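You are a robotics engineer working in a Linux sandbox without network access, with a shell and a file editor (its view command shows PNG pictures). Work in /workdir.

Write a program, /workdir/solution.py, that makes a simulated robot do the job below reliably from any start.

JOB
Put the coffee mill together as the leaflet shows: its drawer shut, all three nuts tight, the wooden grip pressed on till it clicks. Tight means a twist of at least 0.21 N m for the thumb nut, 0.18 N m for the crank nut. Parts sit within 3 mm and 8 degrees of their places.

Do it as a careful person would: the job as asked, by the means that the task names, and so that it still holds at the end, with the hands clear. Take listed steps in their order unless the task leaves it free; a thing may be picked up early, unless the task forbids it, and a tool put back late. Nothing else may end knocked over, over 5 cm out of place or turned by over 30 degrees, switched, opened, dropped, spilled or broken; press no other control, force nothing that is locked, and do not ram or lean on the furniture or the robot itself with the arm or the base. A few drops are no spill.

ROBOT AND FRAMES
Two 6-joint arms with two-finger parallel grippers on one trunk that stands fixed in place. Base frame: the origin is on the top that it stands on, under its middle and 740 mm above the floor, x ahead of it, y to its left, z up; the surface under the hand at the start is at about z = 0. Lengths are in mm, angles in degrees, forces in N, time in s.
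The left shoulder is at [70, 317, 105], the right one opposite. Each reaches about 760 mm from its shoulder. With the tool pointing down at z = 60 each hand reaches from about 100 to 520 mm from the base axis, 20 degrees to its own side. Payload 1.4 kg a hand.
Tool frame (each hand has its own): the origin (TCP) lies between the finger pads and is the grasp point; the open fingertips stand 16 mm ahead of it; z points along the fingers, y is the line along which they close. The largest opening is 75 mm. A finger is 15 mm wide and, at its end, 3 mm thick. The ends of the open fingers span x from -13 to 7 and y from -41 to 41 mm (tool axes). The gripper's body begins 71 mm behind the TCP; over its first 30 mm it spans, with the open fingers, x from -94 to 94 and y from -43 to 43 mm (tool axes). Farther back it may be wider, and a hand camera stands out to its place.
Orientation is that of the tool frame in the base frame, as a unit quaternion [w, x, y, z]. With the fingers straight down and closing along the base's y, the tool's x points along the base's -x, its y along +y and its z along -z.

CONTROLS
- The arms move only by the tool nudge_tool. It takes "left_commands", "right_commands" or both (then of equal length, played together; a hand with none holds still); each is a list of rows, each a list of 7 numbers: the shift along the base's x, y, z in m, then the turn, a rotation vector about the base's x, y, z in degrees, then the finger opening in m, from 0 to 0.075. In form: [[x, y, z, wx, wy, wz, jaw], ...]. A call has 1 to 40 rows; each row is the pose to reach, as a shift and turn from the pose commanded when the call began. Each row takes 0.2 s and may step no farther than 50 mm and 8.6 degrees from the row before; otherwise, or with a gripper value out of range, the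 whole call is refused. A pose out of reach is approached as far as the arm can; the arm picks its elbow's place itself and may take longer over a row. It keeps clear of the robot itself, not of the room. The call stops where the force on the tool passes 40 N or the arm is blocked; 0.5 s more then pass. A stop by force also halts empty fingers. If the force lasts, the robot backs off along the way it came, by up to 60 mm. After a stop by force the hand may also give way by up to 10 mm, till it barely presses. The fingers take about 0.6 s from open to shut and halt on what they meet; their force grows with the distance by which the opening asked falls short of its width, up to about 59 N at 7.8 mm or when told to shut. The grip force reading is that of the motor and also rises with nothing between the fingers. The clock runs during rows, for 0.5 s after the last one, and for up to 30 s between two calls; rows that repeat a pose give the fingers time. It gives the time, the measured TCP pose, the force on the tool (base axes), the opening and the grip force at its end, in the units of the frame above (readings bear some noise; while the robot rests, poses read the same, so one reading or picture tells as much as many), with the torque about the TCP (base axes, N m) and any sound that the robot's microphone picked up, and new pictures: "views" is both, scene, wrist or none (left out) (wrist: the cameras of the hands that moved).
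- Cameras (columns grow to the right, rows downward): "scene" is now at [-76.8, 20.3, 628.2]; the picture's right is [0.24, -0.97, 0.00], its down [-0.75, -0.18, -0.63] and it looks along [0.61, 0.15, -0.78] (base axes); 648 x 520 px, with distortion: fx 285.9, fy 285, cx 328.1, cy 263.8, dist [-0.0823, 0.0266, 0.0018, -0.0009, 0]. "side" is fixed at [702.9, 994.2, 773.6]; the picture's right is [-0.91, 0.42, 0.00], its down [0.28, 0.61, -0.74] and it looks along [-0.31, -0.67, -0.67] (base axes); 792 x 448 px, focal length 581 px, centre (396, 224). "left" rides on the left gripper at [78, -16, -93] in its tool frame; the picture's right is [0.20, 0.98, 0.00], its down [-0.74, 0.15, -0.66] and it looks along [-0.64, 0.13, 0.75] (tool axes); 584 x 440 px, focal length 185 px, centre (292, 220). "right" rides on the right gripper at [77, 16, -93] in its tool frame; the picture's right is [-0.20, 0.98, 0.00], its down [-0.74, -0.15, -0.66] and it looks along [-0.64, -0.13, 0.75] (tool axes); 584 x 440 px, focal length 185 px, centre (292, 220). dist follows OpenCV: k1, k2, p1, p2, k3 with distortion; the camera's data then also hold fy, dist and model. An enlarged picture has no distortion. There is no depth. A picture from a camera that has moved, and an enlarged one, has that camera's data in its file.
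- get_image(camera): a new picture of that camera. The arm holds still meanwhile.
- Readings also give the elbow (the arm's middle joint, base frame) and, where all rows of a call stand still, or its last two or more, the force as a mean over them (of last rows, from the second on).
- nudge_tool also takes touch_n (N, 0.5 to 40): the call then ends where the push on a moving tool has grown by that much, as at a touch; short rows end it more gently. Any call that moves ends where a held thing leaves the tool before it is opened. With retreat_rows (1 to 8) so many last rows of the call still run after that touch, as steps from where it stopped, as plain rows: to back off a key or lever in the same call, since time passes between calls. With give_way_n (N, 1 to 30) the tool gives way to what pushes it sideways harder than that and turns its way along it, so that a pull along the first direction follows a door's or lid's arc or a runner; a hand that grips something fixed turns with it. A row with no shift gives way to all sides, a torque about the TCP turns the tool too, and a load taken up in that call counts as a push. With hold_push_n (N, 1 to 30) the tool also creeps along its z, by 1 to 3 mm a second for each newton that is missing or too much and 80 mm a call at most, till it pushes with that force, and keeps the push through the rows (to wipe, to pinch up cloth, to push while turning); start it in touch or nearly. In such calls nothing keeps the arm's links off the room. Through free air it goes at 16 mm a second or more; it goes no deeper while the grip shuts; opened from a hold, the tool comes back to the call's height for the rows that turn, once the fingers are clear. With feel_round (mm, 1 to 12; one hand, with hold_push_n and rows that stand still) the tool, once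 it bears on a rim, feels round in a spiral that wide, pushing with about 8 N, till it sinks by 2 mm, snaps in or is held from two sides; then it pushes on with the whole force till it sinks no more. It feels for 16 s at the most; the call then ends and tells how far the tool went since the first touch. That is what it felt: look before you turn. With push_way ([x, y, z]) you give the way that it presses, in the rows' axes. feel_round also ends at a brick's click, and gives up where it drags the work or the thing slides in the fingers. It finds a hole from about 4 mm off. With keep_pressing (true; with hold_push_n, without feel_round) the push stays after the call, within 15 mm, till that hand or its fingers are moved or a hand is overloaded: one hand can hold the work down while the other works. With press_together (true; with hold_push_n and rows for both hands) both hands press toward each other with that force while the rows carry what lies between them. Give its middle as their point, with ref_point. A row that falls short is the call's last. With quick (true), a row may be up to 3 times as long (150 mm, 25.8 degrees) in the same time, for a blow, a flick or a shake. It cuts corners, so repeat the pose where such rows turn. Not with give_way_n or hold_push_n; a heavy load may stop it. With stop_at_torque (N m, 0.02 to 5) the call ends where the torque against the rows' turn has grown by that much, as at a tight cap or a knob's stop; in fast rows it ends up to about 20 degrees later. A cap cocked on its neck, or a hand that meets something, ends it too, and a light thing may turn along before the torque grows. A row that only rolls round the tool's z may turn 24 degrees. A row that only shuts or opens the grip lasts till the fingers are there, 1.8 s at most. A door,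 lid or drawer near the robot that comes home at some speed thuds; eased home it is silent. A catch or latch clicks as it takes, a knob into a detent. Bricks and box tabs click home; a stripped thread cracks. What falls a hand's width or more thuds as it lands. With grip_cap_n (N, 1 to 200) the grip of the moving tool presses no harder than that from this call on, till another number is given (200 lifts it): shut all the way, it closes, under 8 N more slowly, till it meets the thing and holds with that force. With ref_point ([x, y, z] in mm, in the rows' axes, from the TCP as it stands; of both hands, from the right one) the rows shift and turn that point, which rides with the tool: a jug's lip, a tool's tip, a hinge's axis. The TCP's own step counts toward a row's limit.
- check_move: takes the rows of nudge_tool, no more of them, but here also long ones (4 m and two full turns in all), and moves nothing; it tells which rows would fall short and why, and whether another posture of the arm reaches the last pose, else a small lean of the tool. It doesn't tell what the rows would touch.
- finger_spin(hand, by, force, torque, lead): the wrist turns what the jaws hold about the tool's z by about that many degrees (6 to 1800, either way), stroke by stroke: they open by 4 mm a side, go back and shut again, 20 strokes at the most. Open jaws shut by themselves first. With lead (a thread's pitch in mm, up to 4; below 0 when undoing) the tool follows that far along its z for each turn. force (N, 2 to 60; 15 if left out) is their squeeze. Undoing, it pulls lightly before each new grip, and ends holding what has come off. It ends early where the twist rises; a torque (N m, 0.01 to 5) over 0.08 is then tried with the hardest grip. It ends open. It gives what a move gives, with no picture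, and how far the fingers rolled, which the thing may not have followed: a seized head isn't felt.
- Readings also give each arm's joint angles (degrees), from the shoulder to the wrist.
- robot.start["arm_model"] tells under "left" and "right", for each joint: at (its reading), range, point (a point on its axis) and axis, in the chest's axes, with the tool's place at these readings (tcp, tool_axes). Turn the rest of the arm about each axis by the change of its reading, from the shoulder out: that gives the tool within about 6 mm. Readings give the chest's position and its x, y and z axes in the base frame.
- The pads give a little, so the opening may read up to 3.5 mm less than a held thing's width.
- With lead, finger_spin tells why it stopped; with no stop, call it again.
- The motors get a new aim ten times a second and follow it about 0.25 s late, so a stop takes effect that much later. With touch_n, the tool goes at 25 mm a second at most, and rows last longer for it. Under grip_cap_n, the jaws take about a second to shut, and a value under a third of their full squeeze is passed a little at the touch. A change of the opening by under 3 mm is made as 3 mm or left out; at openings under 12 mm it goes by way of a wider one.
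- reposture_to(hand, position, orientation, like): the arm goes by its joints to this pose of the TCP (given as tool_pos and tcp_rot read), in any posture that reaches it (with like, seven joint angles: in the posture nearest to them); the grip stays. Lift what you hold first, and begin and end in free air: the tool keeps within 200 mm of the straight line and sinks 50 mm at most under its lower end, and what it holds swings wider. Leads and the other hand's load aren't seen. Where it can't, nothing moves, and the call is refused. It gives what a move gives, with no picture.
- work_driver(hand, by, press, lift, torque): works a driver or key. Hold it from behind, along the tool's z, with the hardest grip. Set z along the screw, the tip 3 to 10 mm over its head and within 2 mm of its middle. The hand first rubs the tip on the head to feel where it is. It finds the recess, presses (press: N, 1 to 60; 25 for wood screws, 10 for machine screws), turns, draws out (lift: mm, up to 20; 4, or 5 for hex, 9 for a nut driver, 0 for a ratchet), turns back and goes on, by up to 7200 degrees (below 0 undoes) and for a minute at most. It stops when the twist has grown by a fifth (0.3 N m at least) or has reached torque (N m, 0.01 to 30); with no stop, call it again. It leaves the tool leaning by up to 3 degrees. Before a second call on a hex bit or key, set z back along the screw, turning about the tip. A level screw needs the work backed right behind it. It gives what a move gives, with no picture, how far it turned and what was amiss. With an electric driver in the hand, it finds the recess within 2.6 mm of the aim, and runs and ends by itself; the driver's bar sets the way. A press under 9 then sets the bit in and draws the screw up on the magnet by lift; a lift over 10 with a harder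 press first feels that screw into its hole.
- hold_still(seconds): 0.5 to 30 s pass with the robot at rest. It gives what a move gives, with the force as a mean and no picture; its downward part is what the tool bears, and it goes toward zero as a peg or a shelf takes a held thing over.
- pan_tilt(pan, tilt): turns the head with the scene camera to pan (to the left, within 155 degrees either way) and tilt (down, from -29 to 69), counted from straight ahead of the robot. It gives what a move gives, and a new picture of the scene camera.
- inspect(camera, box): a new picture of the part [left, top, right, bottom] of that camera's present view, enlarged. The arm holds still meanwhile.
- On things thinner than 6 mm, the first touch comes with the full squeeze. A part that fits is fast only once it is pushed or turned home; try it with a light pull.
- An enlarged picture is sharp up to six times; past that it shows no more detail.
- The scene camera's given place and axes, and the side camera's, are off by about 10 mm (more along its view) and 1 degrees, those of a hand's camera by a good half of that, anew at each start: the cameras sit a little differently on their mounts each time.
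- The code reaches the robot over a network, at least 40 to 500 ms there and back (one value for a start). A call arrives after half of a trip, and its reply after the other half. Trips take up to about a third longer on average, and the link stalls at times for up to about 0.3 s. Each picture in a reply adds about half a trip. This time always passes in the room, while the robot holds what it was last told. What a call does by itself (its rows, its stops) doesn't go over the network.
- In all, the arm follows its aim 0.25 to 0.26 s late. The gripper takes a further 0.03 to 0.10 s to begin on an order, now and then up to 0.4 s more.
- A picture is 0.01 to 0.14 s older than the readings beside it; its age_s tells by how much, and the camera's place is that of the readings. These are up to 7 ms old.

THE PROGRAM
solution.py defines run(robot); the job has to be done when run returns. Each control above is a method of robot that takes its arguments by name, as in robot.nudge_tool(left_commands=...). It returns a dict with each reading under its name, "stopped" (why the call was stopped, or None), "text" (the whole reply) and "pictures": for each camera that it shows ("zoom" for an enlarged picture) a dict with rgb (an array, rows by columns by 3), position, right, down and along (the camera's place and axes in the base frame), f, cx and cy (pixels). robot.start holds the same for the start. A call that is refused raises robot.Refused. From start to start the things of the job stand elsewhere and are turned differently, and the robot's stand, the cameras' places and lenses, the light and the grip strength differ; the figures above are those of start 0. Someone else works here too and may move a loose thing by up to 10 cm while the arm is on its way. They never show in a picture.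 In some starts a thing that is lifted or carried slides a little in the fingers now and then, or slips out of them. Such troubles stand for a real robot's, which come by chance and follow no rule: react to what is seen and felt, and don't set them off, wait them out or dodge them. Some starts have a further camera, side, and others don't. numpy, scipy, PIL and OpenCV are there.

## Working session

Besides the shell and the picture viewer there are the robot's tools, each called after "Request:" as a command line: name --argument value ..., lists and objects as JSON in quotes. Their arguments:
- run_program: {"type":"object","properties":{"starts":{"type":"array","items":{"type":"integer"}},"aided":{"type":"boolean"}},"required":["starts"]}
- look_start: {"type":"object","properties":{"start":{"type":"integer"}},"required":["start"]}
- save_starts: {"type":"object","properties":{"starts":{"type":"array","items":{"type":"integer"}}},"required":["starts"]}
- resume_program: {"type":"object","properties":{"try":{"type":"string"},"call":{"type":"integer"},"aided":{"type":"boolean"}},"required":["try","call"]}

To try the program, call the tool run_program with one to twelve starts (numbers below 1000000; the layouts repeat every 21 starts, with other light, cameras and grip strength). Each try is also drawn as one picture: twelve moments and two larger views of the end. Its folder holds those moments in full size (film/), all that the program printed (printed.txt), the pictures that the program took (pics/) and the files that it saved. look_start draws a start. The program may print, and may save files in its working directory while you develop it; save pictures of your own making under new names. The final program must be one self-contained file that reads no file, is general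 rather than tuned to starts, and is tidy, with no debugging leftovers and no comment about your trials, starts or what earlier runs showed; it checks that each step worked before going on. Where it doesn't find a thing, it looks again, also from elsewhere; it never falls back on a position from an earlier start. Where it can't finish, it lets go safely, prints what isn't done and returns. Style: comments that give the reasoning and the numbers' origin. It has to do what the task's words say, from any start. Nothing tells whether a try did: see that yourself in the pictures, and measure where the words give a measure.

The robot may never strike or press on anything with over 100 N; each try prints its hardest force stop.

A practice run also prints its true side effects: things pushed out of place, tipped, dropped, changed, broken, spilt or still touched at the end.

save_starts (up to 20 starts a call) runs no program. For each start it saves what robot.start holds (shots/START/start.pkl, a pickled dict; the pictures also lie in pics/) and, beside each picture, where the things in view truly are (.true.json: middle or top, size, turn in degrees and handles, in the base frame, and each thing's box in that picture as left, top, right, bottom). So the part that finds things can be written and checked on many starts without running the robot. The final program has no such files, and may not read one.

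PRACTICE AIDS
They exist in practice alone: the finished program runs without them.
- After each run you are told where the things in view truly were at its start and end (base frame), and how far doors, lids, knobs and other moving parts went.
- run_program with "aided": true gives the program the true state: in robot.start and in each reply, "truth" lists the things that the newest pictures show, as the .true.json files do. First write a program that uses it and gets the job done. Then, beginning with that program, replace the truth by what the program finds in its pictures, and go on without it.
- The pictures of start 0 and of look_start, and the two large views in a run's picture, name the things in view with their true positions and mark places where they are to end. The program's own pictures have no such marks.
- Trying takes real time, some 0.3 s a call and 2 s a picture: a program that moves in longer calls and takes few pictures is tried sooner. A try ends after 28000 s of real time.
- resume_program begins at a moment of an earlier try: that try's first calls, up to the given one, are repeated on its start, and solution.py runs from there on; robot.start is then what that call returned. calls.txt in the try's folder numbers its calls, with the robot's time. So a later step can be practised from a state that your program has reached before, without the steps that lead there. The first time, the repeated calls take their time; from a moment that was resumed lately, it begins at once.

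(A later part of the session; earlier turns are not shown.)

```bash
cd /workdir && cat src/a_geom.py src/b_mesh.py src/c_parts.py
```

```text
import itertools
import math
import time

import cv2
import numpy as np
from scipy import ndimage, optimize
from scipy.spatial.transform import Rotation

# --------------------------------------------------------------------------------------
# Poses. A pose is a 4 x 4 matrix; lengths are in mm and angles in degrees throughout.
# --------------------------------------------------------------------------------------

X, Y, Z = np.eye(3)


def vec(*values):
    return np.array(values, float)


def unit(v):
    v = np.asarray(v, float)
    return v / (np.linalg.norm(v) + 1e-12)


def norm(v):
    return float(np.linalg.norm(v))


def wrap(angle, period=360.0):
    return (angle + period / 2) % period - period / 2


def rot(rotvec):
    """Rotation matrix of a rotation vector in degrees."""
    return cv2.Rodrigues(np.radians(np.asarray(rotvec, float)))[0]


def rotvec(R):
    return np.degrees(Rotation.from_matrix(R[:3, :3]).as_rotvec())


def rx(a):
    c, s = math.cos(math.radians(a)), math.sin(math.radians(a))
    return np.array([[1, 0, 0], [0, c, -s], [0, s, c]])


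def ry(a):
    c, s = math.cos(math.radians(a)), math.sin(math.radians(a))
    return np.array([[c, 0, s], [0, 1, 0], [-s, 0, c]])


def rz(a):
    c, s = math.cos(math.radians(a)), math.sin(math.radians(a))
    return np.array([[c, -s, 0], [s, c, 0], [0, 0, 1]])


def pose(p=(0, 0, 0), R=None):
    T = np.eye(4)
    T[:3, 3] = p
    if R is not None:
        T[:3, :3] = R
    return T


def flat(x, y, yaw=0.0, z=0.0):
    """Pose of a thing that stands upright."""
    return pose((x, y, z), rz(yaw))


def inv(T):
    return pose(-T[:3, :3].T @ T[:3, 3], T[:3, :3].T)


def apply(T, points):
    return np.asarray(points, float) @ T[:3, :3].T + T[:3, 3]


def shifted(T, shift):
    return pose(T[:3, 3] + shift, T[:3, :3])


def turned(T, turn, about):
    """T turned by a rotation vector (base axes) about a point."""
    R = rot(turn)
    return pose(about + R @ (T[:3, 3] - about), R @ T[:3, :3])


def between(A, B, share):
    turn = rotvec(B[:3, :3] @ A[:3, :3].T)
    return pose(A[:3, 3] + share * (B[:3, 3] - A[:3, 3]), rot(share * turn) @ A[:3, :3])


def apart(A, B):
    """Distance and angle between two poses."""
    return norm(A[:3, 3] - B[:3, 3]), norm(rotvec(A[:3, :3] @ B[:3, :3].T))


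def heading(v):
    return math.degrees(math.atan2(v[1], v[0]))


def along(angle):
    return rz(angle)[:, 0]


def yaw_of(T):
    return heading(T[:3, 0])


def tilt_of(T):
    return math.degrees(math.acos(np.clip(T[2, 2], -1, 1)))


def tool_rot(facing, lean=0.0):
    """Tool axes with the jaws closing level. The hand camera looks toward `facing`; a positive
    lean tips the fingers that way too (camera low), a negative one lifts the camera."""
    return rz(facing) @ ry(180 - lean)


# --------------------------------------------------------------------------------------
# Arm kinematics. The link lengths and ranges are those of robot.start["arm_model"].
# Joints, alike for both arms: azimuth, shoulder, elbow, wrist pitch, wrist yaw, roll.
# --------------------------------------------------------------------------------------

SIDES = ("left", "right")
ARM_FOOT = {"left": vec(60, 300, 105), "right": vec(60, -300, 105)}
SHOULDER_OUT, UPPER_ARM, FOREARM, WRIST = 20.0, 264.0, vec(-60, 0, 245), 74.0
HAND = vec(44, 0, 166.3)            # the TCP, from where the wrist's yaw and roll axes cross
FOREARM_LENGTH = norm(FOREARM)
FOREARM_BEND = math.degrees(math.atan2(-FOREARM[0], FOREARM[2]))
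# The elbow is straight at FOREARM_BEND; it is kept 10 degrees short of that, where the arm
# could no longer follow a row outward. The rest stay 4 degrees inside their stops.
JOINT_LOW = vec(-144, -84, FOREARM_BEND + 10, -84, -80, -114)
JOINT_HIGH = vec(144, 114, 171, 85, 80, 114)


def joints_from_reading(side, angles):
    sign = -1 if side == "left" else 1
    return vec(sign * angles[0], angles[1], angles[3], angles[4], sign * (angles[5] - 90), sign * angles[6])


def arm_points(side, q):
    """Shoulder, elbow, wrist, the wrist's crossing point, and the tool's pose."""
    R = rz(q[0])
    shoulder = ARM_FOOT[side] + R[:, 0] * SHOULDER_OUT
    elbow = shoulder + R @ ry(q[1])[:, 2] * UPPER_ARM
    wrist = elbow + R @ ry(q[1] + q[2]) @ FOREARM
    R = R @ ry(q[1] + q[2] + q[3])
    cross = wrist + R[:, 2] * WRIST
    R = R @ rx(q[4]) @ rz(q[5])
    return shoulder, elbow, wrist, cross, pose(cross + R @ HAND, R)


def forward(side, q):
    return arm_points(side, q)[4]


def solve_arm(side, T):
    """Joint angles for a tool pose, whatever their ranges; None if the arm is too short."""
    d = T[:3, 3] - T[:3, :3] @ HAND - ARM_FOOT[side]
    azimuth = heading(d)
    M = rz(-azimuth) @ T[:3, :3]
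    yaw = math.asin(max(-1.0, min(1.0, -M[1, 2])))
    pitch = math.atan2(M[0, 2], M[2, 2]) % (2 * math.pi)
    roll = math.atan2(M[1, 0], M[1, 1])
    out = math.hypot(d[0], d[1]) - SHOULDER_OUT - WRIST * math.sin(pitch)
    up = d[2] - WRIST * math.cos(pitch)
    cosine = (out ** 2 + up ** 2 - UPPER_ARM ** 2 - FOREARM_LENGTH ** 2) / (2 * UPPER_ARM * FOREARM_LENGTH)
    if abs(cosine) > 1:
        return None
    bend = math.acos(cosine)
    shoulder = math.atan2(out, up) - math.atan2(FOREARM_LENGTH * math.sin(bend), UPPER_ARM + FOREARM_LENGTH * cosine)
    shoulder, elbow = math.degrees(shoulder), math.degrees(bend) + FOREARM_BEND
    return vec(azimuth, shoulder, elbow, math.degrees(pitch) - shoulder - elbow, math.degrees(yaw), math.degrees(roll))


def slack(side, T):
    """Degrees that the tightest joint has left at this tool pose; below 0 it is out of reach."""
    q = solve_arm(side, T)
    return -99.0 if q is None else float(min((q - JOINT_LOW).min(), (JOINT_HIGH - q).min()))


# --------------------------------------------------------------------------------------
# Meshes, for drawing a thing's edges into a picture and for telling what hides what.
# --------------------------------------------------------------------------------------

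class Mesh:
    """Triangles, each with the name of its paint, and the edges between them."""

    def __init__(self, points, faces, paints, edges=None):
        self.points, self.faces, self.paints = np.asarray(points, float), np.asarray(faces), np.asarray(paints)
        a, b, c = self.points[self.faces].transpose(1, 0, 2)
        normals = np.cross(b - a, c - a)
        self.areas = np.linalg.norm(normals, axis=1) / 2
        self.normals = normals / (2 * self.areas[:, None] + 1e-12)
        self.edges = self._find_edges() if edges is None else edges      # two ends, two faces
        left, right = self.edges[:, 2], self.edges[:, 3]
        # A bend of over 28 degrees, or a change of paint, shows as a line from any side.
        self.creased = (((self.normals[left] * self.normals[right]).sum(1) < 0.88)
                        | (self.paints[left] != self.paints[right]))

    def _find_edges(self):
        owner = {}
        for k, (a, b, c) in enumerate(self.faces.tolist()):
            owner.update({(a, b): k, (b, c): k, (c, a): k})
        return np.array([(a, b, k, owner[b, a]) for (a, b), k in owner.items() if a < b and (b, a) in owner])

    def __add__(self, other):
        n, m = len(self.points), len(self.faces)
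        return Mesh(np.vstack([self.points, other.points]), np.vstack([self.faces, other.faces + n]),
                    np.concatenate([self.paints, other.paints]), np.vstack([self.edges, other.edges + (n, n, m, m)]))

    def at(self, T):
        return Mesh(apply(T, self.points), self.faces, self.paints, self.edges)


def join(meshes):
    return sum(meshes[1:], meshes[0])


def loft(loops, paint, hollow=False):
    """Skin over anticlockwise loops of equally many points, from the bottom up. A hollow body's
    loops go up outside and down inside; any other gets a cap at each end."""
    loops = np.asarray(loops, float)
    count, n = loops.shape[:2]
    paints = [paint] * (count + 1) if isinstance(paint, str) else list(paint)
    i, j = np.arange(n), (np.arange(n) + 1) % n
    points, faces, colours = list(loops.reshape(-1, 3)), [], []
    for k in range(count if hollow else count - 1):
        low, high = k * n, (k + 1) % count * n
        faces += [np.c_[low + i, low + j, high + j], np.c_[low + i, high + j, high + i]]
        colours += [paints[k]] * (2 * n)
    if not hollow:
        points += [loops[0].mean(0), loops[-1].mean(0)]
        top = (count - 1) * n
        faces += [np.c_[j, i, np.full(n, count * n)], np.c_[top + i, top + j, np.full(n, count * n + 1)]]
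        colours += [paints[0]] * n + [paints[count - 2]] * n
    return Mesh(points, np.vstack(faces), colours)


def level(outline, z):
    return np.c_[outline, np.full(len(outline), float(z))]


def circle(radius, n=36):
    a = np.arange(n) * 2 * np.pi / n
    # The corners stand out by as much as the sides fall short, so the mean radius is true.
    return np.c_[np.cos(a), np.sin(a)] * radius * (1 + (np.pi / n) ** 2 / 3)


def polygon(flats, sides, n=36, first=0.0):
    """A regular polygon, given across its flats, drawn with n points; a corner lies at `first`."""
    a = np.radians(first) + np.arange(n) * 2 * np.pi / n
    off = (a - np.radians(first)) % (2 * np.pi / sides) - np.pi / sides
    return np.c_[np.cos(a), np.sin(a)] * (flats / 2 / np.cos(off))[:, None]


def rounded(width, depth, radius, per_corner=5):
    corners = ((1, 1), (-1, 1), (-1, -1), (1, -1))
    return np.array([vec(sx * (width / 2 - radius), sy * (depth / 2 - radius)) + radius * along(90 * k + a)[:2]
                     for k, (sx, sy) in enumerate(corners) for a in np.linspace(0, 90, per_corner)])


def lathe(profile, paint, hollow=True, n=36):
    """A turned part from (radius, height) pairs."""
    return loft([level(circle(r, n), z) for r, z in profile], paint, hollow)


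def prism(outline, low, high, paint):
    return loft([level(outline, low), level(outline, high)], paint)


def cuboid(x0, x1, y0, y1, z0, z1, paint):
    return prism(np.array([(x0, y0), (x1, y0), (x1, y1), (x0, y1)], float), z0, z1, paint)


# --------------------------------------------------------------------------------------
# The mill's parts. Sizes were measured by fitting these meshes to enlarged pictures.
# A part's frame lies at the bottom of its bore, z up. For keeping clear of it, a part is a
# few upright blocks: (x, y, half length, half width, rounding, bottom, top).
# --------------------------------------------------------------------------------------

CASE_TOP, HEX_FLOOR, STUD_OUT, STUD_TOP = 89.0, 81.0, 60.0, 109.0
SPINDLE_FOOT, SPINDLE_LENGTH, SQUARE_TOP = 65.0, 141.0, 128.0
CRANK_THROW = 70.0


def post(radius, low, high, x=0.0, y=0.0):
    return x, y, 0, 0, radius, low, high


def slab(x0, x1, y0, y1, low, high, rounding=0.0):
    return (x0 + x1) / 2, (y0 + y1) / 2, (x1 - x0) / 2 - rounding, (y1 - y0) / 2 - rounding, rounding, low, high


def ring(radius, height, paint):
    """Its edges are chamfered, so they show 0.65 mm inside its true height."""
    return lathe([(radius, 0.65), (radius, height - 0.65), (4.8, height - 0.65), (4.8, 0.65)], paint)


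def stadium(x0, x1, radius):
    return np.array([vec(x, 0) + radius * along(a + turn)[:2] for x, turn in ((x1, 0), (x0, 180))
                     for a in np.linspace(-90, 90, 13)])


def case_mesh():
    plate = rounded(156, 120, 6)
    recess = polygon(37.1, 6, 6)[[0, 1, 1, 1, 1, 2, 2, 2, 2, 3, 3, 4, 4, 4, 4, 5, 5, 5, 5, 0]] + plate * 1e-5
    stud = lathe([(3.9, CASE_TOP), (3.9, STUD_TOP - 1), (2.9, STUD_TOP)], "steel", False, 24)
    return join([cuboid(-75.5, 75.5, -79.7, 63.7, 0, 14, "plinth"),
                 cuboid(-65.8, -30.3, -54.9, 54.9, 14, 54, "walnut"), cuboid(30.3, 65.8, -54.9, 54.9, 14, 54, "walnut"),
                 cuboid(-65.8, 65.8, -54.9, 54.9, 54, 79, "walnut"), cuboid(-25, 25, -55.4, -54.9, 64.8, 75.3, "label"),
                 loft([level(plate, 81.2), level(plate, CASE_TOP), level(recess, CASE_TOP), level(recess, 79)], "walnut", True),
                 lathe([(7.9, 81), (7.9, 81.2), (4.25, 81.2), (4.25, 81)], "steel"),
                 stud.at(flat(STUD_OUT, 0)), stud.at(flat(-STUD_OUT, 0))])


def drawer_mesh():
    outer = np.array([(-26, 0), (26, 0), (26, 96), (-26, 96)], float)
    inner = np.array([(-22.3, 3.7), (22.3, 3.7), (22.3, 92.3), (-22.3, 92.3)])
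    knob = lathe([(5.5, 0), (8.9, 18.5), (5.9, 22.5)], "brass", False, 24)
    return join([loft([level(outer, 0), level(outer, 35.5), level(inner, 35.5), level(inner, 3)], "beech"),
                 cuboid(-35, 35, -7, 0, 0, 44, "beech"), knob.at(pose((0, -7, 23), rx(90)))])


def hopper_mesh():
    cup = lathe([(28.9, 0), (28.9, 5.2), (25.1, 5.2), (28.1, 22), (29, 58.3), (25.5, 58.3), (23.5, 20), (20, 0)], "red")
    lug = prism(stadium(20, STUD_OUT, 14.9), 0, 5.2, "red") + lathe([(4.9, 5.2), (4.9, 5.21)], "red", False).at(flat(STUD_OUT, 0))
    return join([cup, lug, lug.at(flat(0, 0, 180))])


def crank_mesh():
    hub = circle(11.9, 32)
    hole = polygon(7.2, 4, 32, 45)[np.arange(32) - 4]
    pin = lathe([(10.9, 0), (10.9, 10), (4, 10), (4, 28)], ["iron", "iron", "steel"], False)
    return join([loft([level(hub, 0), level(hub, 13.6), level(hole, 13.6), level(hole, 0)], "iron", True),
                 cuboid(9.6, CRANK_THROW - 8.4, -7, 7, 0, 10, "iron"), pin.at(flat(CRANK_THROW, 0))])


def spindle_mesh():
    return join([lathe([(4, 0), (4, 14), (8, 14), (8, 18)], "steel", False, 24),
                 prism(polygon(6, 4, 4, 45), 18, SQUARE_TOP, "steel"),
                 lathe([(3, SQUARE_TOP), (3, SPINDLE_LENGTH - 0.8), (2.2, SPINDLE_LENGTH)], "steel", False, 24)])


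class Kind:
    """A sort of part. `period` is the turn after which it looks the same, 0 if it is round."""

    def __init__(self, name, mesh, blocks=None, period=0):
        self.name, self.mesh, self.period = name, mesh, period
        low, high = mesh.points.min(0), mesh.points.max(0)
        self.middle, self.height = (low + high) / 2, high[2]
        self.radius = float(np.linalg.norm(mesh.points[:, :2] - self.middle[:2], axis=1).max())
        self.blocks = np.array(blocks or [post(self.radius, 0, self.height)], float)


CASE = Kind("mill case", case_mesh(), [slab(-76, 76, -80, 64, 0, 14), slab(-66, 66, -55, 55, 14, 81),
                                       slab(-78, 78, -60, 60, 81, CASE_TOP, 6),
                                       post(4, CASE_TOP, STUD_TOP, STUD_OUT), post(4, CASE_TOP, STUD_TOP, -STUD_OUT)], 360)
BLOCK = Kind("spindle's block", prism(rounded(60.2, 60.2, 2, 3), 0, 25.5, "beech"), [slab(-30, 30, -30, 30, 0, 26)], 90)
DRAWER = Kind("drawer", drawer_mesh(), [slab(-26, 26, 0, 96, 0, 36), slab(-35, 35, -7, 0, 0, 44), slab(-9, 9, -30, -7, 14, 32)], 360)
BURR = Kind("outer burr", loft([level(polygon(35.4, 6), 0), level(polygon(35.4, 6), 21), level(circle(13.9), 21),
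                                level(circle(14.1), 0)], ["mirror", "steel", "mirror", "steel"], True), period=60)
SPINDLE = Kind("spindle", spindle_mesh(), [post(8, 14, 18), post(4.5, 0, SPINDLE_LENGTH)], 90)
WASHER = Kind("thrust washer", ring(9.5, 8, "bronze"))
CONE = Kind("cone burr", lathe([(11.9, 0), (11.8, 9), (8, 22), (4.65, 22), (4.65, 0)], ["mirror", "mirror", "steel", "mirror", "steel"]))
SLEEVE = Kind("sleeve", ring(9, 27, "white"))
HOPPER = Kind("hopper", hopper_mesh(), [post(29, 0, 58.5), slab(-75, 75, -15, 15, 0, 5.2, 15)], 180)
THUMB_NUT = Kind("thumb nut", lathe([(8, 0), (8, 4.8), (14.4, 4.8), (14.4, 13.8), (4.4, 13.8), (4.4, 0)], ["brass"] + ["black"] * 5))
COVER = Kind("hopper cover", lathe([(23.7, 0), (23.7, 7), (29, 7), (29, 16), (4.8, 16), (4.8, 0)], "black"))
GRIND_RING = Kind("grind ring", ring(18.5, 12, "brass"))
LOCK_RING = Kind("lock ring", ring(13, 8, "blue"))
CRANK = Kind("crank arm", crank_mesh(), [post(12, 0, 14), slab(0, CRANK_THROW, -7, 7, 0, 10),
                                         post(11, 0, 10, CRANK_THROW), post(4, 10, 28, CRANK_THROW)], 360)
CRANK_NUT = Kind("crank nut", lathe([(13.7, 0.5), (13.7, 13), (13, 14.3), (10.2, 17.3), (7, 19.1), (2, 20)], ["mirror"] + ["steel"] * 4, False))
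GRIP = Kind("wooden grip", lathe([(4, 10), (4.5, 0), (12, 0), (12, 20.1), (13.9, 26), (12.9, 33), (6.8, 38)], ["black"] + ["beech"] * 2 + ["oak"] * 3, False))

# --------------------------------------------------------------------------------------
# The hand, in the tool frame. A finger is a plate that widens and thickens toward its root.
# Its sections were fitted to the hand camera's pictures: z; the front edge's x at the inner and
# outer face; the back edge's x; how far the inner face stands back; the thickness.
# --------------------------------------------------------------------------------------

FINGER = np.array([(-60, 11.8, 7.2, -88, 3.5, 26), (-50, 11.8, 7.2, -63.8, 2.95, 21.7), (-28, 11.9, 7.4, -44, 1.75, 12.5),
                   (-11.9, 8, 5.7, -29.7, 0.75, 7.55), (2.4, 10.5, 5.7, -17.3, 0.1, 5), (15.3, 5.4, 5.4, -5.5, 0.1, 2.85)])
FINGER_TIP = vec(0, 0, 15.3)


def finger_mesh(gap):
    """Both fingers at an opening. They are matt black, so only their outline shows."""
    loops = np.array([[(inner, back_off, z), (outer, thick, z), (back, back_off + 3.1 - 0.1 * z, z), (back, back_off, z)]
                      for z, inner, outer, back, back_off, thick in FINGER])
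    one = loft(loops + (0, gap / 2, 0), "black")
    both = one + Mesh(one.points * (1, -1, 1), one.faces[:, ::-1], one.paints)
    both.creased[:] = False
    return both
```

```bash
cd /workdir && cat src/d_vision.py src/e_bearings.py
```

```text
# --------------------------------------------------------------------------------------
# Pictures, and fitting a mesh to the edges in them.
# --------------------------------------------------------------------------------------

class View:
    """An undistorted picture with its camera's pose (axes: right, down, along)."""

    def __init__(self, picture, camera=None):
        self.rgb = np.ascontiguousarray(picture["rgb"])
        self.f, self.centre = float(picture["f"]), vec(picture["cx"], picture["cy"]) - 0.5
        self.size = vec(*self.rgb.shape[1::-1])
        self.camera = camera_pose(picture) if camera is None else camera
        self.hiders = []            # meshes in the camera's own frame, such as the fingers
        # The root lifts the faint edges between dark faces; the blur takes the grain out.
        self.smooth = cv2.GaussianBlur(np.sqrt(self.rgb.astype(np.float32) + 8) * 16, (0, 0), 0.9)
        self._blurred, self._grain = {1: self.smooth}, {}

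    def local(self, points):
        return (np.asarray(points, float) - self.camera[:3, 3]) @ self.camera[:3, :3]

    def pixels(self, local):
        return local[..., :2] / np.maximum(local[..., 2:], 1e-3) * self.f + self.centre

    def project(self, points):
        return self.pixels(self.local(points))

    def inside(self, pixels, margin=2):
        return ((pixels > margin) & (pixels < self.size - 1 - margin)).all(-1)

    def rays(self, pixels):
        d = (np.asarray(pixels, float) - self.centre) / self.f
        return np.concatenate([d, np.ones(d.shape[:-1] + (1,))], -1) @ self.camera[:3, :3].T

    def on_level(self, pixels, z):
        """Where the lines of sight through these pixels meet the height z."""
        d, eye = self.rays(pixels), self.camera[:3, 3]
        return eye + d * ((z - eye[2]) / np.minimum(d[..., 2:], -1e-3))

    def sample(self, pixels, image=None):
        at = np.asarray(pixels, np.float32)
        image = self.smooth if image is None else image
        # remap wants a picture of places, with sides under 32768.
        count = at.size // 2
        grid = np.resize(at, (count // 256 + 1, 256, 2))
        values = cv2.remap(image, grid, None, cv2.INTER_LINEAR, borderMode=cv2.BORDER_REPLICATE)
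        return values.reshape(-1, *image.shape[2:])[:count].reshape(at.shape[:-1] + image.shape[2:])

    def blurred(self, scale):
        if scale not in self._blurred:
            self._blurred[scale] = cv2.GaussianBlur(self.smooth, (0, 0), 0.6 * scale)
        return self._blurred[scale]

    def grain(self, shrink):
        """Edge directions (as doubled angles, so their sense doesn't count), each weighted from
        0 for a plain face to 1 for a clear edge, in the picture made `shrink` times smaller."""
        if shrink not in self._grain:
            image = np.ascontiguousarray(self.blurred(shrink)[::shrink, ::shrink])
            gx, gy = (cv2.Sobel(image, cv2.CV_32F, *d, scale=1 / 8) for d in ((1, 0), (0, 1)))
            xx, yy, xy = (gx * gx).sum(2), (gy * gy).sum(2), (gx * gy).sum(2)
            full = xx + yy + 16.0 * shrink ** 0.5
            self._grain[shrink] = np.dstack([(xx - yy) / full, 2 * xy / full])
        return self._grain[shrink]


def camera_pose(picture):
    u, _, vt = np.linalg.svd(np.column_stack([picture["right"], picture["down"], picture["along"]]))
    return pose(picture["position"], u @ vt)


def hidden(local_points, solids, tolerance=0.6):
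    """Which points lie behind a face of these (points, faces) pairs, all in the camera's frame."""
    found = np.zeros(len(local_points), bool)
    if not len(local_points):
        return found
    distance = np.linalg.norm(local_points, axis=1)
    rays = (local_points / distance[:, None]).astype(np.float32)
    for points, faces in solids:
        a, b, c = points[faces].transpose(1, 0, 2)
        walls = np.stack([np.cross(a, b), np.cross(b, c), np.cross(c, a)])
        volume = (walls[0] * c).sum(1)
        walls, volume = walls[:, volume < -1e-6].astype(np.float32), volume[volume < -1e-6]
        i, k = np.nonzero((rays @ walls[0].T <= 0) & (rays @ walls[1].T <= 0) & (rays @ walls[2].T <= 0))
        reach = volume[k] / np.minimum((walls[:, k].sum(0) * rays[i]).sum(1), -1e-9)
        found[i[reach < distance[i] - tolerance]] = True
    return found


def solids_in(view, mesh, T, others):
    placed = [(mesh, T)] + list(others)
    return [(view.local(apply(P, m.points)), m.faces) for m, P in placed] + [(m.points, m.faces) for m in view.hiders]


def outline(view, mesh, T, others=(), count=350):
    """Points spread evenly along the mesh's visible edges: (edge number, share of its length)."""
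    local = view.local(apply(T, mesh.points))
    eye = apply(inv(T), view.camera[:3, 3])
    front = ((eye - mesh.points[mesh.faces[:, 0]]) * mesh.normals).sum(1) > 0
    a, b, left, right = mesh.edges.T
    drawn = (front[left] != front[right]) | (mesh.creased & front[left])
    drawn = np.nonzero(drawn & (local[a, 2] > 12) & (local[b, 2] > 12))[0]
    if not len(drawn):
        return drawn, np.zeros(0)
    at = view.pixels(local)
    ends = np.cumsum(np.minimum(np.linalg.norm(at[a[drawn]] - at[b[drawn]], axis=1), 900) + 1e-9)
    marks = np.arange(0.5, ends[-1], max(2.0, ends[-1] / (3 * count)))
    k = np.searchsorted(ends, marks)
    share = 1 - (ends[k] - marks) / np.diff(ends, prepend=0)[k]
    edge = drawn[k]
    points = local[a[edge]] + share[:, None] * (local[b[edge]] - local[a[edge]])
    keep = np.nonzero(view.inside(view.pixels(points), 4))[0]
    keep = keep[np.linspace(0, len(keep) - 1, min(len(keep), 2 * count)).astype(int)]
    keep = keep[~hidden(points[keep], solids_in(view, mesh, T, others))]
    return edge[keep], share[keep]


def patches(view, mesh, T, others=(), count=200):
    """Points spread evenly over the mesh as it shows: the points, their paints, and whether each is in sight."""
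    corners = mesh.points[mesh.faces]
    toward = apply(inv(T), view.camera[:3, 3]) - corners[:, 0]
    shown = np.cumsum(np.maximum((toward * mesh.normals).sum(1), 0) * mesh.areas)
    face = np.searchsorted(shown, (np.arange(count) + 0.5) / count * shown[-1])
    points = np.einsum("nk,nkj->nj", np.random.default_rng(0).dirichlet((1, 1, 1), count), corners[face])
    own = ~hidden(view.local(apply(T, points)), solids_in(view, mesh, T, ())[:1])
    local = view.local(apply(T, points[own]))
    seen = (local[:, 2] > 12) & view.inside(view.pixels(local)) & ~hidden(local, solids_in(view, mesh, T, others)[1:])
    return points[own], mesh.paints[face[own]], seen


def edge_points(mesh, edge, share):
    """The points themselves and their edges' directions, in the mesh's frame."""
    a, b = mesh.points[mesh.edges[edge, 0]], mesh.points[mesh.edges[edge, 1]]
    return a + share[:, None] * (b - a), (b - a) / (np.linalg.norm(b - a, axis=1, keepdims=True) + 1e-12)


def drawn_at(view, T, points, directions):
    """Where edge points fall in the picture, and the unit normals of their edges there."""
    at = view.project(apply(T, points))
    run = view.project(apply(T, points + 0.1 * directions)) - at
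    run /= np.linalg.norm(run, axis=1, keepdims=True) + 1e-12
    return at, np.c_[-run[:, 1], run[:, 0]]


def nearest_edges(view, at, normals, reach):
    """For each point, the offset along its normal to the likeliest edge within reach (pixels),
    and how clear that edge is, from 0 to 1."""
    scale = 1 if reach < 8 else 2 if reach < 16 else 4      # a wide search heeds bold edges only
    steps = np.arange(-math.ceil(reach / scale) - 2, math.ceil(reach / scale) + 2.01, 0.5) * scale
    run = np.c_[normals[:, 1], -normals[:, 0]]
    line = at[:, None] + steps[None, :, None] * normals[:, None]
    profile = sum(view.sample(line + s * run[:, None], view.blurred(scale)) for s in (-2.0, 0.0, 2.0)) / 3
    slope = np.linalg.norm(profile[:, 4:] - profile[:, :-4], axis=2) / 2
    before, here, after = slope[:, :-2], slope[:, 1:-1], slope[:, 2:]
    offsets = steps[3:-3]
    clear = here ** 2 / (here ** 2 + 3.0 ** 2 * scale)
    worth = np.where((here >= before) & (here > after), clear * np.exp(-0.5 * (offsets / (0.6 * reach)) ** 2), 0)
    i, k = np.arange(len(at)), worth.argmax(1)
    fine = 0.25 * (before - after)[i, k] / np.minimum((before - 2 * here + after)[i, k], -1e-6)
    return offsets[k] + scale * np.clip(fine, -0.25, 0.25), np.where(worth[i, k] > 0, clear[i, k], 0)


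def best_shifts(view, at, normals, reach, shrink, count=1):
    """The shifts of the whole outline, within reach (pixels), that lay it best on the edges."""
    grain = view.grain(shrink)
    r = int(reach / shrink) + 1
    spots = np.round(at / shrink).astype(int)
    low, high = spots.min(0), spots.max(0) + 1
    template = np.zeros((high[1] - low[1], high[0] - low[0], 2), np.float32)
    np.add.at(template, (spots[:, 1] - low[1], spots[:, 0] - low[0]),
              np.c_[normals[:, 0] ** 2 - normals[:, 1] ** 2, 2 * normals[:, 0] * normals[:, 1]])
    padded = np.pad(grain, ((r + 1, r + 1), (r + 1, r + 1), (0, 0)))
    window = padded[low[1] + 1:high[1] + 2 * r + 1, low[0] + 1:high[0] + 2 * r + 1]
    score = cv2.matchTemplate(np.ascontiguousarray(window), template, cv2.TM_CCORR) / len(at)
    y, x = np.mgrid[-r:r + 1, -r:r + 1]
    score *= 1 - 0.15 * (x * x + y * y) / r ** 2
    peaks = np.argwhere(score == ndimage.maximum_filter(score, 5))
    peaks = peaks[np.argsort(-score[peaks[:, 0], peaks[:, 1]])[:count]]
    return [(float(score[j, i]), vec(i - r, j - r) * shrink) for j, i in peaks]


def spread(shift, turn, axes=None):
    """Covariance of a pose's error (shift, then turn) from standard deviations along given axes."""
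    A = np.kron(np.eye(2), np.eye(3) if axes is None else axes[:3, :3])
    return A @ np.diag(np.r_[np.broadcast_to(shift, 3), np.broadcast_to(turn, 3)] ** 2 + 1e-8) @ A.T


def stepped(T, step, pivot):
    """T after a step (shift, turn about the pivot) in base axes."""
    return shifted(turned(T, step[3:], pivot), step[:3])


def motion_rows(view, world, pivot):
    """How the pixels of these points move with each of a step's six numbers."""
    local = view.local(world)
    dx = np.c_[np.ones(len(local)), np.zeros(len(local)), -local[:, 0] / local[:, 2]]
    dy = np.c_[np.zeros(len(local)), np.ones(len(local)), -local[:, 1] / local[:, 2]]
    d = np.stack([dx, dy], 1) @ view.camera[:3, :3].T * (view.f / local[:, 2])[:, None, None]
    return np.concatenate([d, np.cross((world - pivot)[:, None], d) * np.pi / 180], 2)


class Fit:
    """A fitted pose: its covariance, and the share of the outline that lies on real edges."""

    def __init__(self, T, cover=0.0, count=0, covariance=None, step=None, strain=0.0):
        self.T, self.cover, self.count, self.covariance = T, cover, count, covariance
        self.step, self.strain = np.zeros(6) if step is None else step, strain

    @property
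    def p(self):
        return self.T[:3, 3]

    def merit(self):
        return self.cover - 0.004 * self.strain ** 2


def refine(views, mesh, T0, prior, pivot, others=(), step=None, reaches=(7, 5, 3.5, 2.5, 2), count=350):
    """Gauss-Newton on the distances between the drawn and the seen edges, held toward T0 by the prior."""
    step = np.zeros(6) if step is None else step.copy()
    stiffness = np.linalg.inv(prior)
    fit = Fit(T0)
    for round_, reach in enumerate(reaches):
        T = stepped(T0, step, pivot)
        if round_ in (0, len(reaches) - 3):
            marks = [edge_points(mesh, *outline(view, mesh, T, others, count)) for view in views]
        rows, misses, clears = [], [], []
        for view, (points, directions) in zip(views, marks):
            if len(points):
                at, normals = drawn_at(view, T, points, directions)
                miss, clear = nearest_edges(view, at, normals, reach)
                rows.append(np.einsum("nk,nkj->nj", normals, motion_rows(view, apply(T, points), pivot + step[:3])))
                misses.append(miss)
                clears.append(clear)
        if sum(map(len, misses)) < 12:
            return Fit(T)
        J, miss, clear = np.vstack(rows), np.concatenate(misses), np.concatenate(clears)
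        change = np.zeros(6)
        for _ in range(4):
            left = miss - J @ change
            # Neighbouring points err alike, so all of them together count as 60 of 0.5 px each.
            weight = clear / (1 + (left / (0.3 * reach)) ** 2) ** 2 * min(1, 60 / len(miss)) / max(0.5, reach / 8) ** 2
            information = J.T @ (J * weight[:, None]) + stiffness
            change = np.linalg.solve(information, J.T @ (weight * miss) - stiffness @ step)
        step += change
        cover = float(np.mean(clear * np.exp(-0.5 * ((miss - J @ change) / 1.2) ** 2)))
        fit = Fit(stepped(T0, step, pivot), cover, len(miss), np.linalg.inv(information), step,
                  float(np.sqrt(step @ stiffness @ step)))
    return fit


def locate(view, mesh, T0, prior, pivot=None, others=(), turns=(0,), tries=2, more_views=(), restarts=0):
    """Find a mesh near T0: slide its outline over the picture as far as the prior allows, at
    each of the turns about its own axis, then refine the best places from coarse to fine.
    Restarts shake the best fit loose from where it may have caught on the wrong edges."""
    pivot = apply(T0, mesh.points.mean(0)) if pivot is None else pivot
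    starts = []
    for turn in turns:
        T = T0 @ pose(R=rz(turn))
        points, directions = edge_points(mesh, *outline(view, mesh, T, others, 200))
        if len(points) < 12:
            continue
        rows = motion_rows(view, apply(T, points), pivot)
        G = rows.mean(0)
        scatter = G @ prior @ G.T + np.eye(2) * 0.01
        reach = min(3 * math.sqrt(np.linalg.eigvalsh(scatter)[1]) + 3, 300)
        gain = prior @ G.T @ np.linalg.inv(scatter)
        # What a shift can't mend: how far the outline may still be warped, in pixels.
        rest = prior - gain @ G @ prior
        warp = math.sqrt(np.einsum("nki,ij,nkj->", rows, rest, rows) / len(rows))
        # The outline is tried nearer and farther too, along the way it warps most.
        root = np.linalg.cholesky(rest + 1e-9 * np.eye(6))
        worst = root @ np.linalg.svd(rows.reshape(-1, 6) @ root, full_matrices=False)[2][0]
        for share in (0,) if warp < 2 else (0, -1.2, 1.2) if warp < 6 else (0, -0.7, 0.7, -1.4, 1.4, -2.1, 2.1):
            at, normals = drawn_at(view, stepped(T, share * worst, pivot), points, directions)
            seen = view.inside(at)
            if seen.sum() >= 12:
                shrink = 4 if warp > 6 else 2 if warp > 2 or reach > 60 and np.ptp(at, axis=0).max() > 70 else 1
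                starts += [(score * (1 - 0.02 * share ** 2), T, share * worst + gain @ shift, warp)
                           for score, shift in best_shifts(view, at[seen], normals[seen], reach, shrink, tries)]
    starts.sort(key=lambda start: -start[0])
    fits = [refine([view, *more_views], mesh, T, prior, pivot, others, step,
                   [r for r in (24, 16, 11) if r < 2 * warp] + [7, 5, 3.5, 2.5, 2])
            for score, T, step, warp in starts[:tries] if score > 0.6 * starts[0][0]]
    best = max(fits, key=Fit.merit, default=Fit(T0))
    dice = np.random.default_rng(0)
    for attempt in range(restarts if fits else 0):
        # Two starts that end at one well covered place are enough.
        if best.cover > 0.6 and sum(fit.cover > best.cover - 0.03 for fit in fits) >= 2:
            break
        origin = stepped(best.T, np.r_[-best.step[:3], 0, 0, 0], pivot)
        origin = stepped(origin, np.r_[0, 0, 0, -best.step[3:]], pivot)
        shake = np.linalg.cholesky(prior) @ dice.normal(0, 0.25 + 0.25 * (attempt % 3), 6)
        # The outline's middle stays where it was found; only its warp changes.
        fits.append(refine([view, *more_views], mesh, origin, prior, pivot, others, best.step + shake - gain @ G @ shake,
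                           [r for r in (32, 24, 16, 16, 11, 11) if r < 3 * warp] + [7, 7, 5, 3.5, 2.5, 2], 200))
        best = max(fits, key=Fit.merit)
    return best


# --------------------------------------------------------------------------------------
# Calibration. The readings come from the motors, and the cameras sit a little off their
# given places. One Kalman filter learns all of that from pictures of the case and fingers.
# --------------------------------------------------------------------------------------

def gravity_torques(side, q):
    """Rough torques (N m) of the arm's own weight; the joints bend in proportion."""
    shoulder, elbow, wrist, cross, T = arm_points(side, q)
    places = np.array([(shoulder + elbow) / 2, (elbow + wrist) / 2, (wrist + cross) / 2, apply(T, (-40, 0, -100))])
    weights = vec(1.2, 0.9, 0.45, 0.9) * 9.81e-3
    pitch_axis = rz(q[0])[:, 1]
    joints = ((shoulder, pitch_axis), (elbow, pitch_axis), (wrist, pitch_axis), (cross, T[:3, :3] @ along(-q[5])), (cross, T[:3, 2]))
    torques = np.zeros(6)
    for k, (point, axis) in enumerate(joints):
        moment = weights[min(k, 3):] @ (places[min(k, 3):] - point)
        torques[k + 1] = moment[0] * axis[1] - moment[1] * axis[0]
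    return torques


def offset_pose(six):
    return pose(six[:3], rot(six[3:]))


def difference(A, B, pivot):
    """The step (shift, turn about the pivot) that takes B to A."""
    M = A @ inv(B)
    return np.r_[apply(M, pivot) - pivot, rotvec(M)]


class Viewpoint:
    """A camera's pose, with the readings from which it follows."""

    def __init__(self, name, given, bearings):
        self.name, self.given, self.camera = name, given, bearings.camera(name, given)


class Bearings:
    """The filter's state: for each arm 6 joint offsets, 6 sags and 6 numbers of its camera's
    mount; 6 for the scene camera; and the case's x, y and yaw, which serves as the landmark."""

    ARM = {"left": 0, "right": 18}
    SCENE, PLACE = np.arange(36, 42), np.arange(42, 45)

    def __init__(self, mounts):
        self.mounts = mounts
        # The spreads are those that the robot's description gives. The sag (degrees per N m)
        # shows in the wrist's small motors; 0.45 was measured on its pitch.
        mean = np.r_[np.zeros(6), 0, 0, 0, 0.45, 0.35, 0, np.zeros(6)]
        arm = np.r_[1.2, 1.0, 1.0, 1.3, 1.8, 3.0, 0, 0.08, 0.1, 0.1, 0.25, 0.2, 4, 4, 9, 0.4, 0.4, 0.4]
        self.x = np.r_[mean, mean, np.zeros(9)]
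        self.P = np.diag(np.r_[arm, arm, 8, 8, 16, 0.8, 0.8, 0.8, 0, 0, 0] ** 2)

    def bend(self, side, q, x=None):
        own = (self.x if x is None else x)[self.ARM[side]:]
        return own[:6] + own[6:12] * gravity_torques(side, q)

    def tool(self, side, q, x=None):
        """Where the tool truly is when the joints read q."""
        return forward(side, q + self.bend(side, q, x))

    def reading_for(self, side, true_q):
        return true_q - self.bend(side, true_q - self.bend(side, true_q))

    def mount(self, side, x=None):
        first = self.ARM[side] + 12
        return self.mounts[side] @ offset_pose((self.x if x is None else x)[first:first + 6])

    def camera(self, name, given, x=None):
        """A camera's true pose; `given` is the scene camera's given pose, or an arm's joints."""
        if name == "scene":
            return given @ offset_pose((self.x if x is None else x)[self.SCENE])
        return self.tool(name, given, x) @ self.mount(name, x)

    def case(self, x=None):
        return flat(*(self.x if x is None else x)[self.PLACE])

    def forget_case(self, T, shift, turn):
        """The case has moved, to about T."""
        self.x[self.PLACE] = T[0, 3], T[1, 3], yaw_of(T)
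        self.P[self.PLACE], self.P[:, self.PLACE] = 0, 0
        self.loosen_case(shift, turn)

    def loosen_case(self, shift, turn):
        self.P[self.PLACE, self.PLACE] += vec(shift, shift, turn) ** 2

    def seeming(self, view, placed, pivot):
        """Where a thing at placed(x) should seem to be in this view, and how that changes with x."""
        def seems(x):
            return view.camera @ inv(self.camera(view.name, view.given, x)) @ placed(x)

        T = seems(self.x)
        own = self.SCENE if view.name == "scene" else self.ARM[view.name] + np.arange(18)
        H = np.zeros((6, len(self.x)))
        for k in np.r_[own, self.PLACE]:
            H[:, k] = difference(seems(self.x + 0.01 * np.eye(len(self.x))[k]), T, pivot) / 0.01
        return T, H

    def doubt(self, view, placed, pivot):
        """Covariance of where a thing at placed(x) may seem to be."""
        H = self.seeming(view, placed, pivot)[1]
        return H @ self.P @ H.T + self.jitter(view, pivot)

    @staticmethod
    def jitter(view, pivot):
        """What the filter can't explain: 0.3 mm and 0.1 degrees of the camera's pose in each picture."""
        lever = np.eye(6)
        lever[:3, 3:] = np.cross(np.eye(3), pivot - view.camera[:3, 3]).T * np.pi / 180
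        return lever @ spread(0.3, 0.1) @ lever.T

    def learn(self, view, mesh, placed, others=(), noise=None, least=0.5):
        """Fit a mesh where placed(x) has it and take the result in. Gives the fit, or None."""
        pivot = apply(placed(self.x), mesh.points.mean(0))
        noise = self.jitter(view, pivot) if noise is None else noise
        before = self.x.copy()
        for round_ in range(3):
            T, H = self.seeming(view, placed, pivot)
            S = H @ self.P @ H.T + noise
            if round_ == 0:
                fit = locate(view, mesh, T, S, pivot, others, tries=4, restarts=24)
            else:
                fit = refine([view], mesh, T, S, pivot, others)
            if fit.cover < least or fit.count < 60 or fit.strain > 7:
                self.x = before
                return None
            gain = self.P @ H.T @ np.linalg.inv(S)
            self.x = self.x + gain @ fit.step
            # A long step isn't linear, so it is taken again from where it led.
            if norm(fit.step[:3]) * norm(fit.step[3:]) < 4:
                break
        self.P = self.P - gain @ (S - fit.covariance) @ gain.T
        return fit
```

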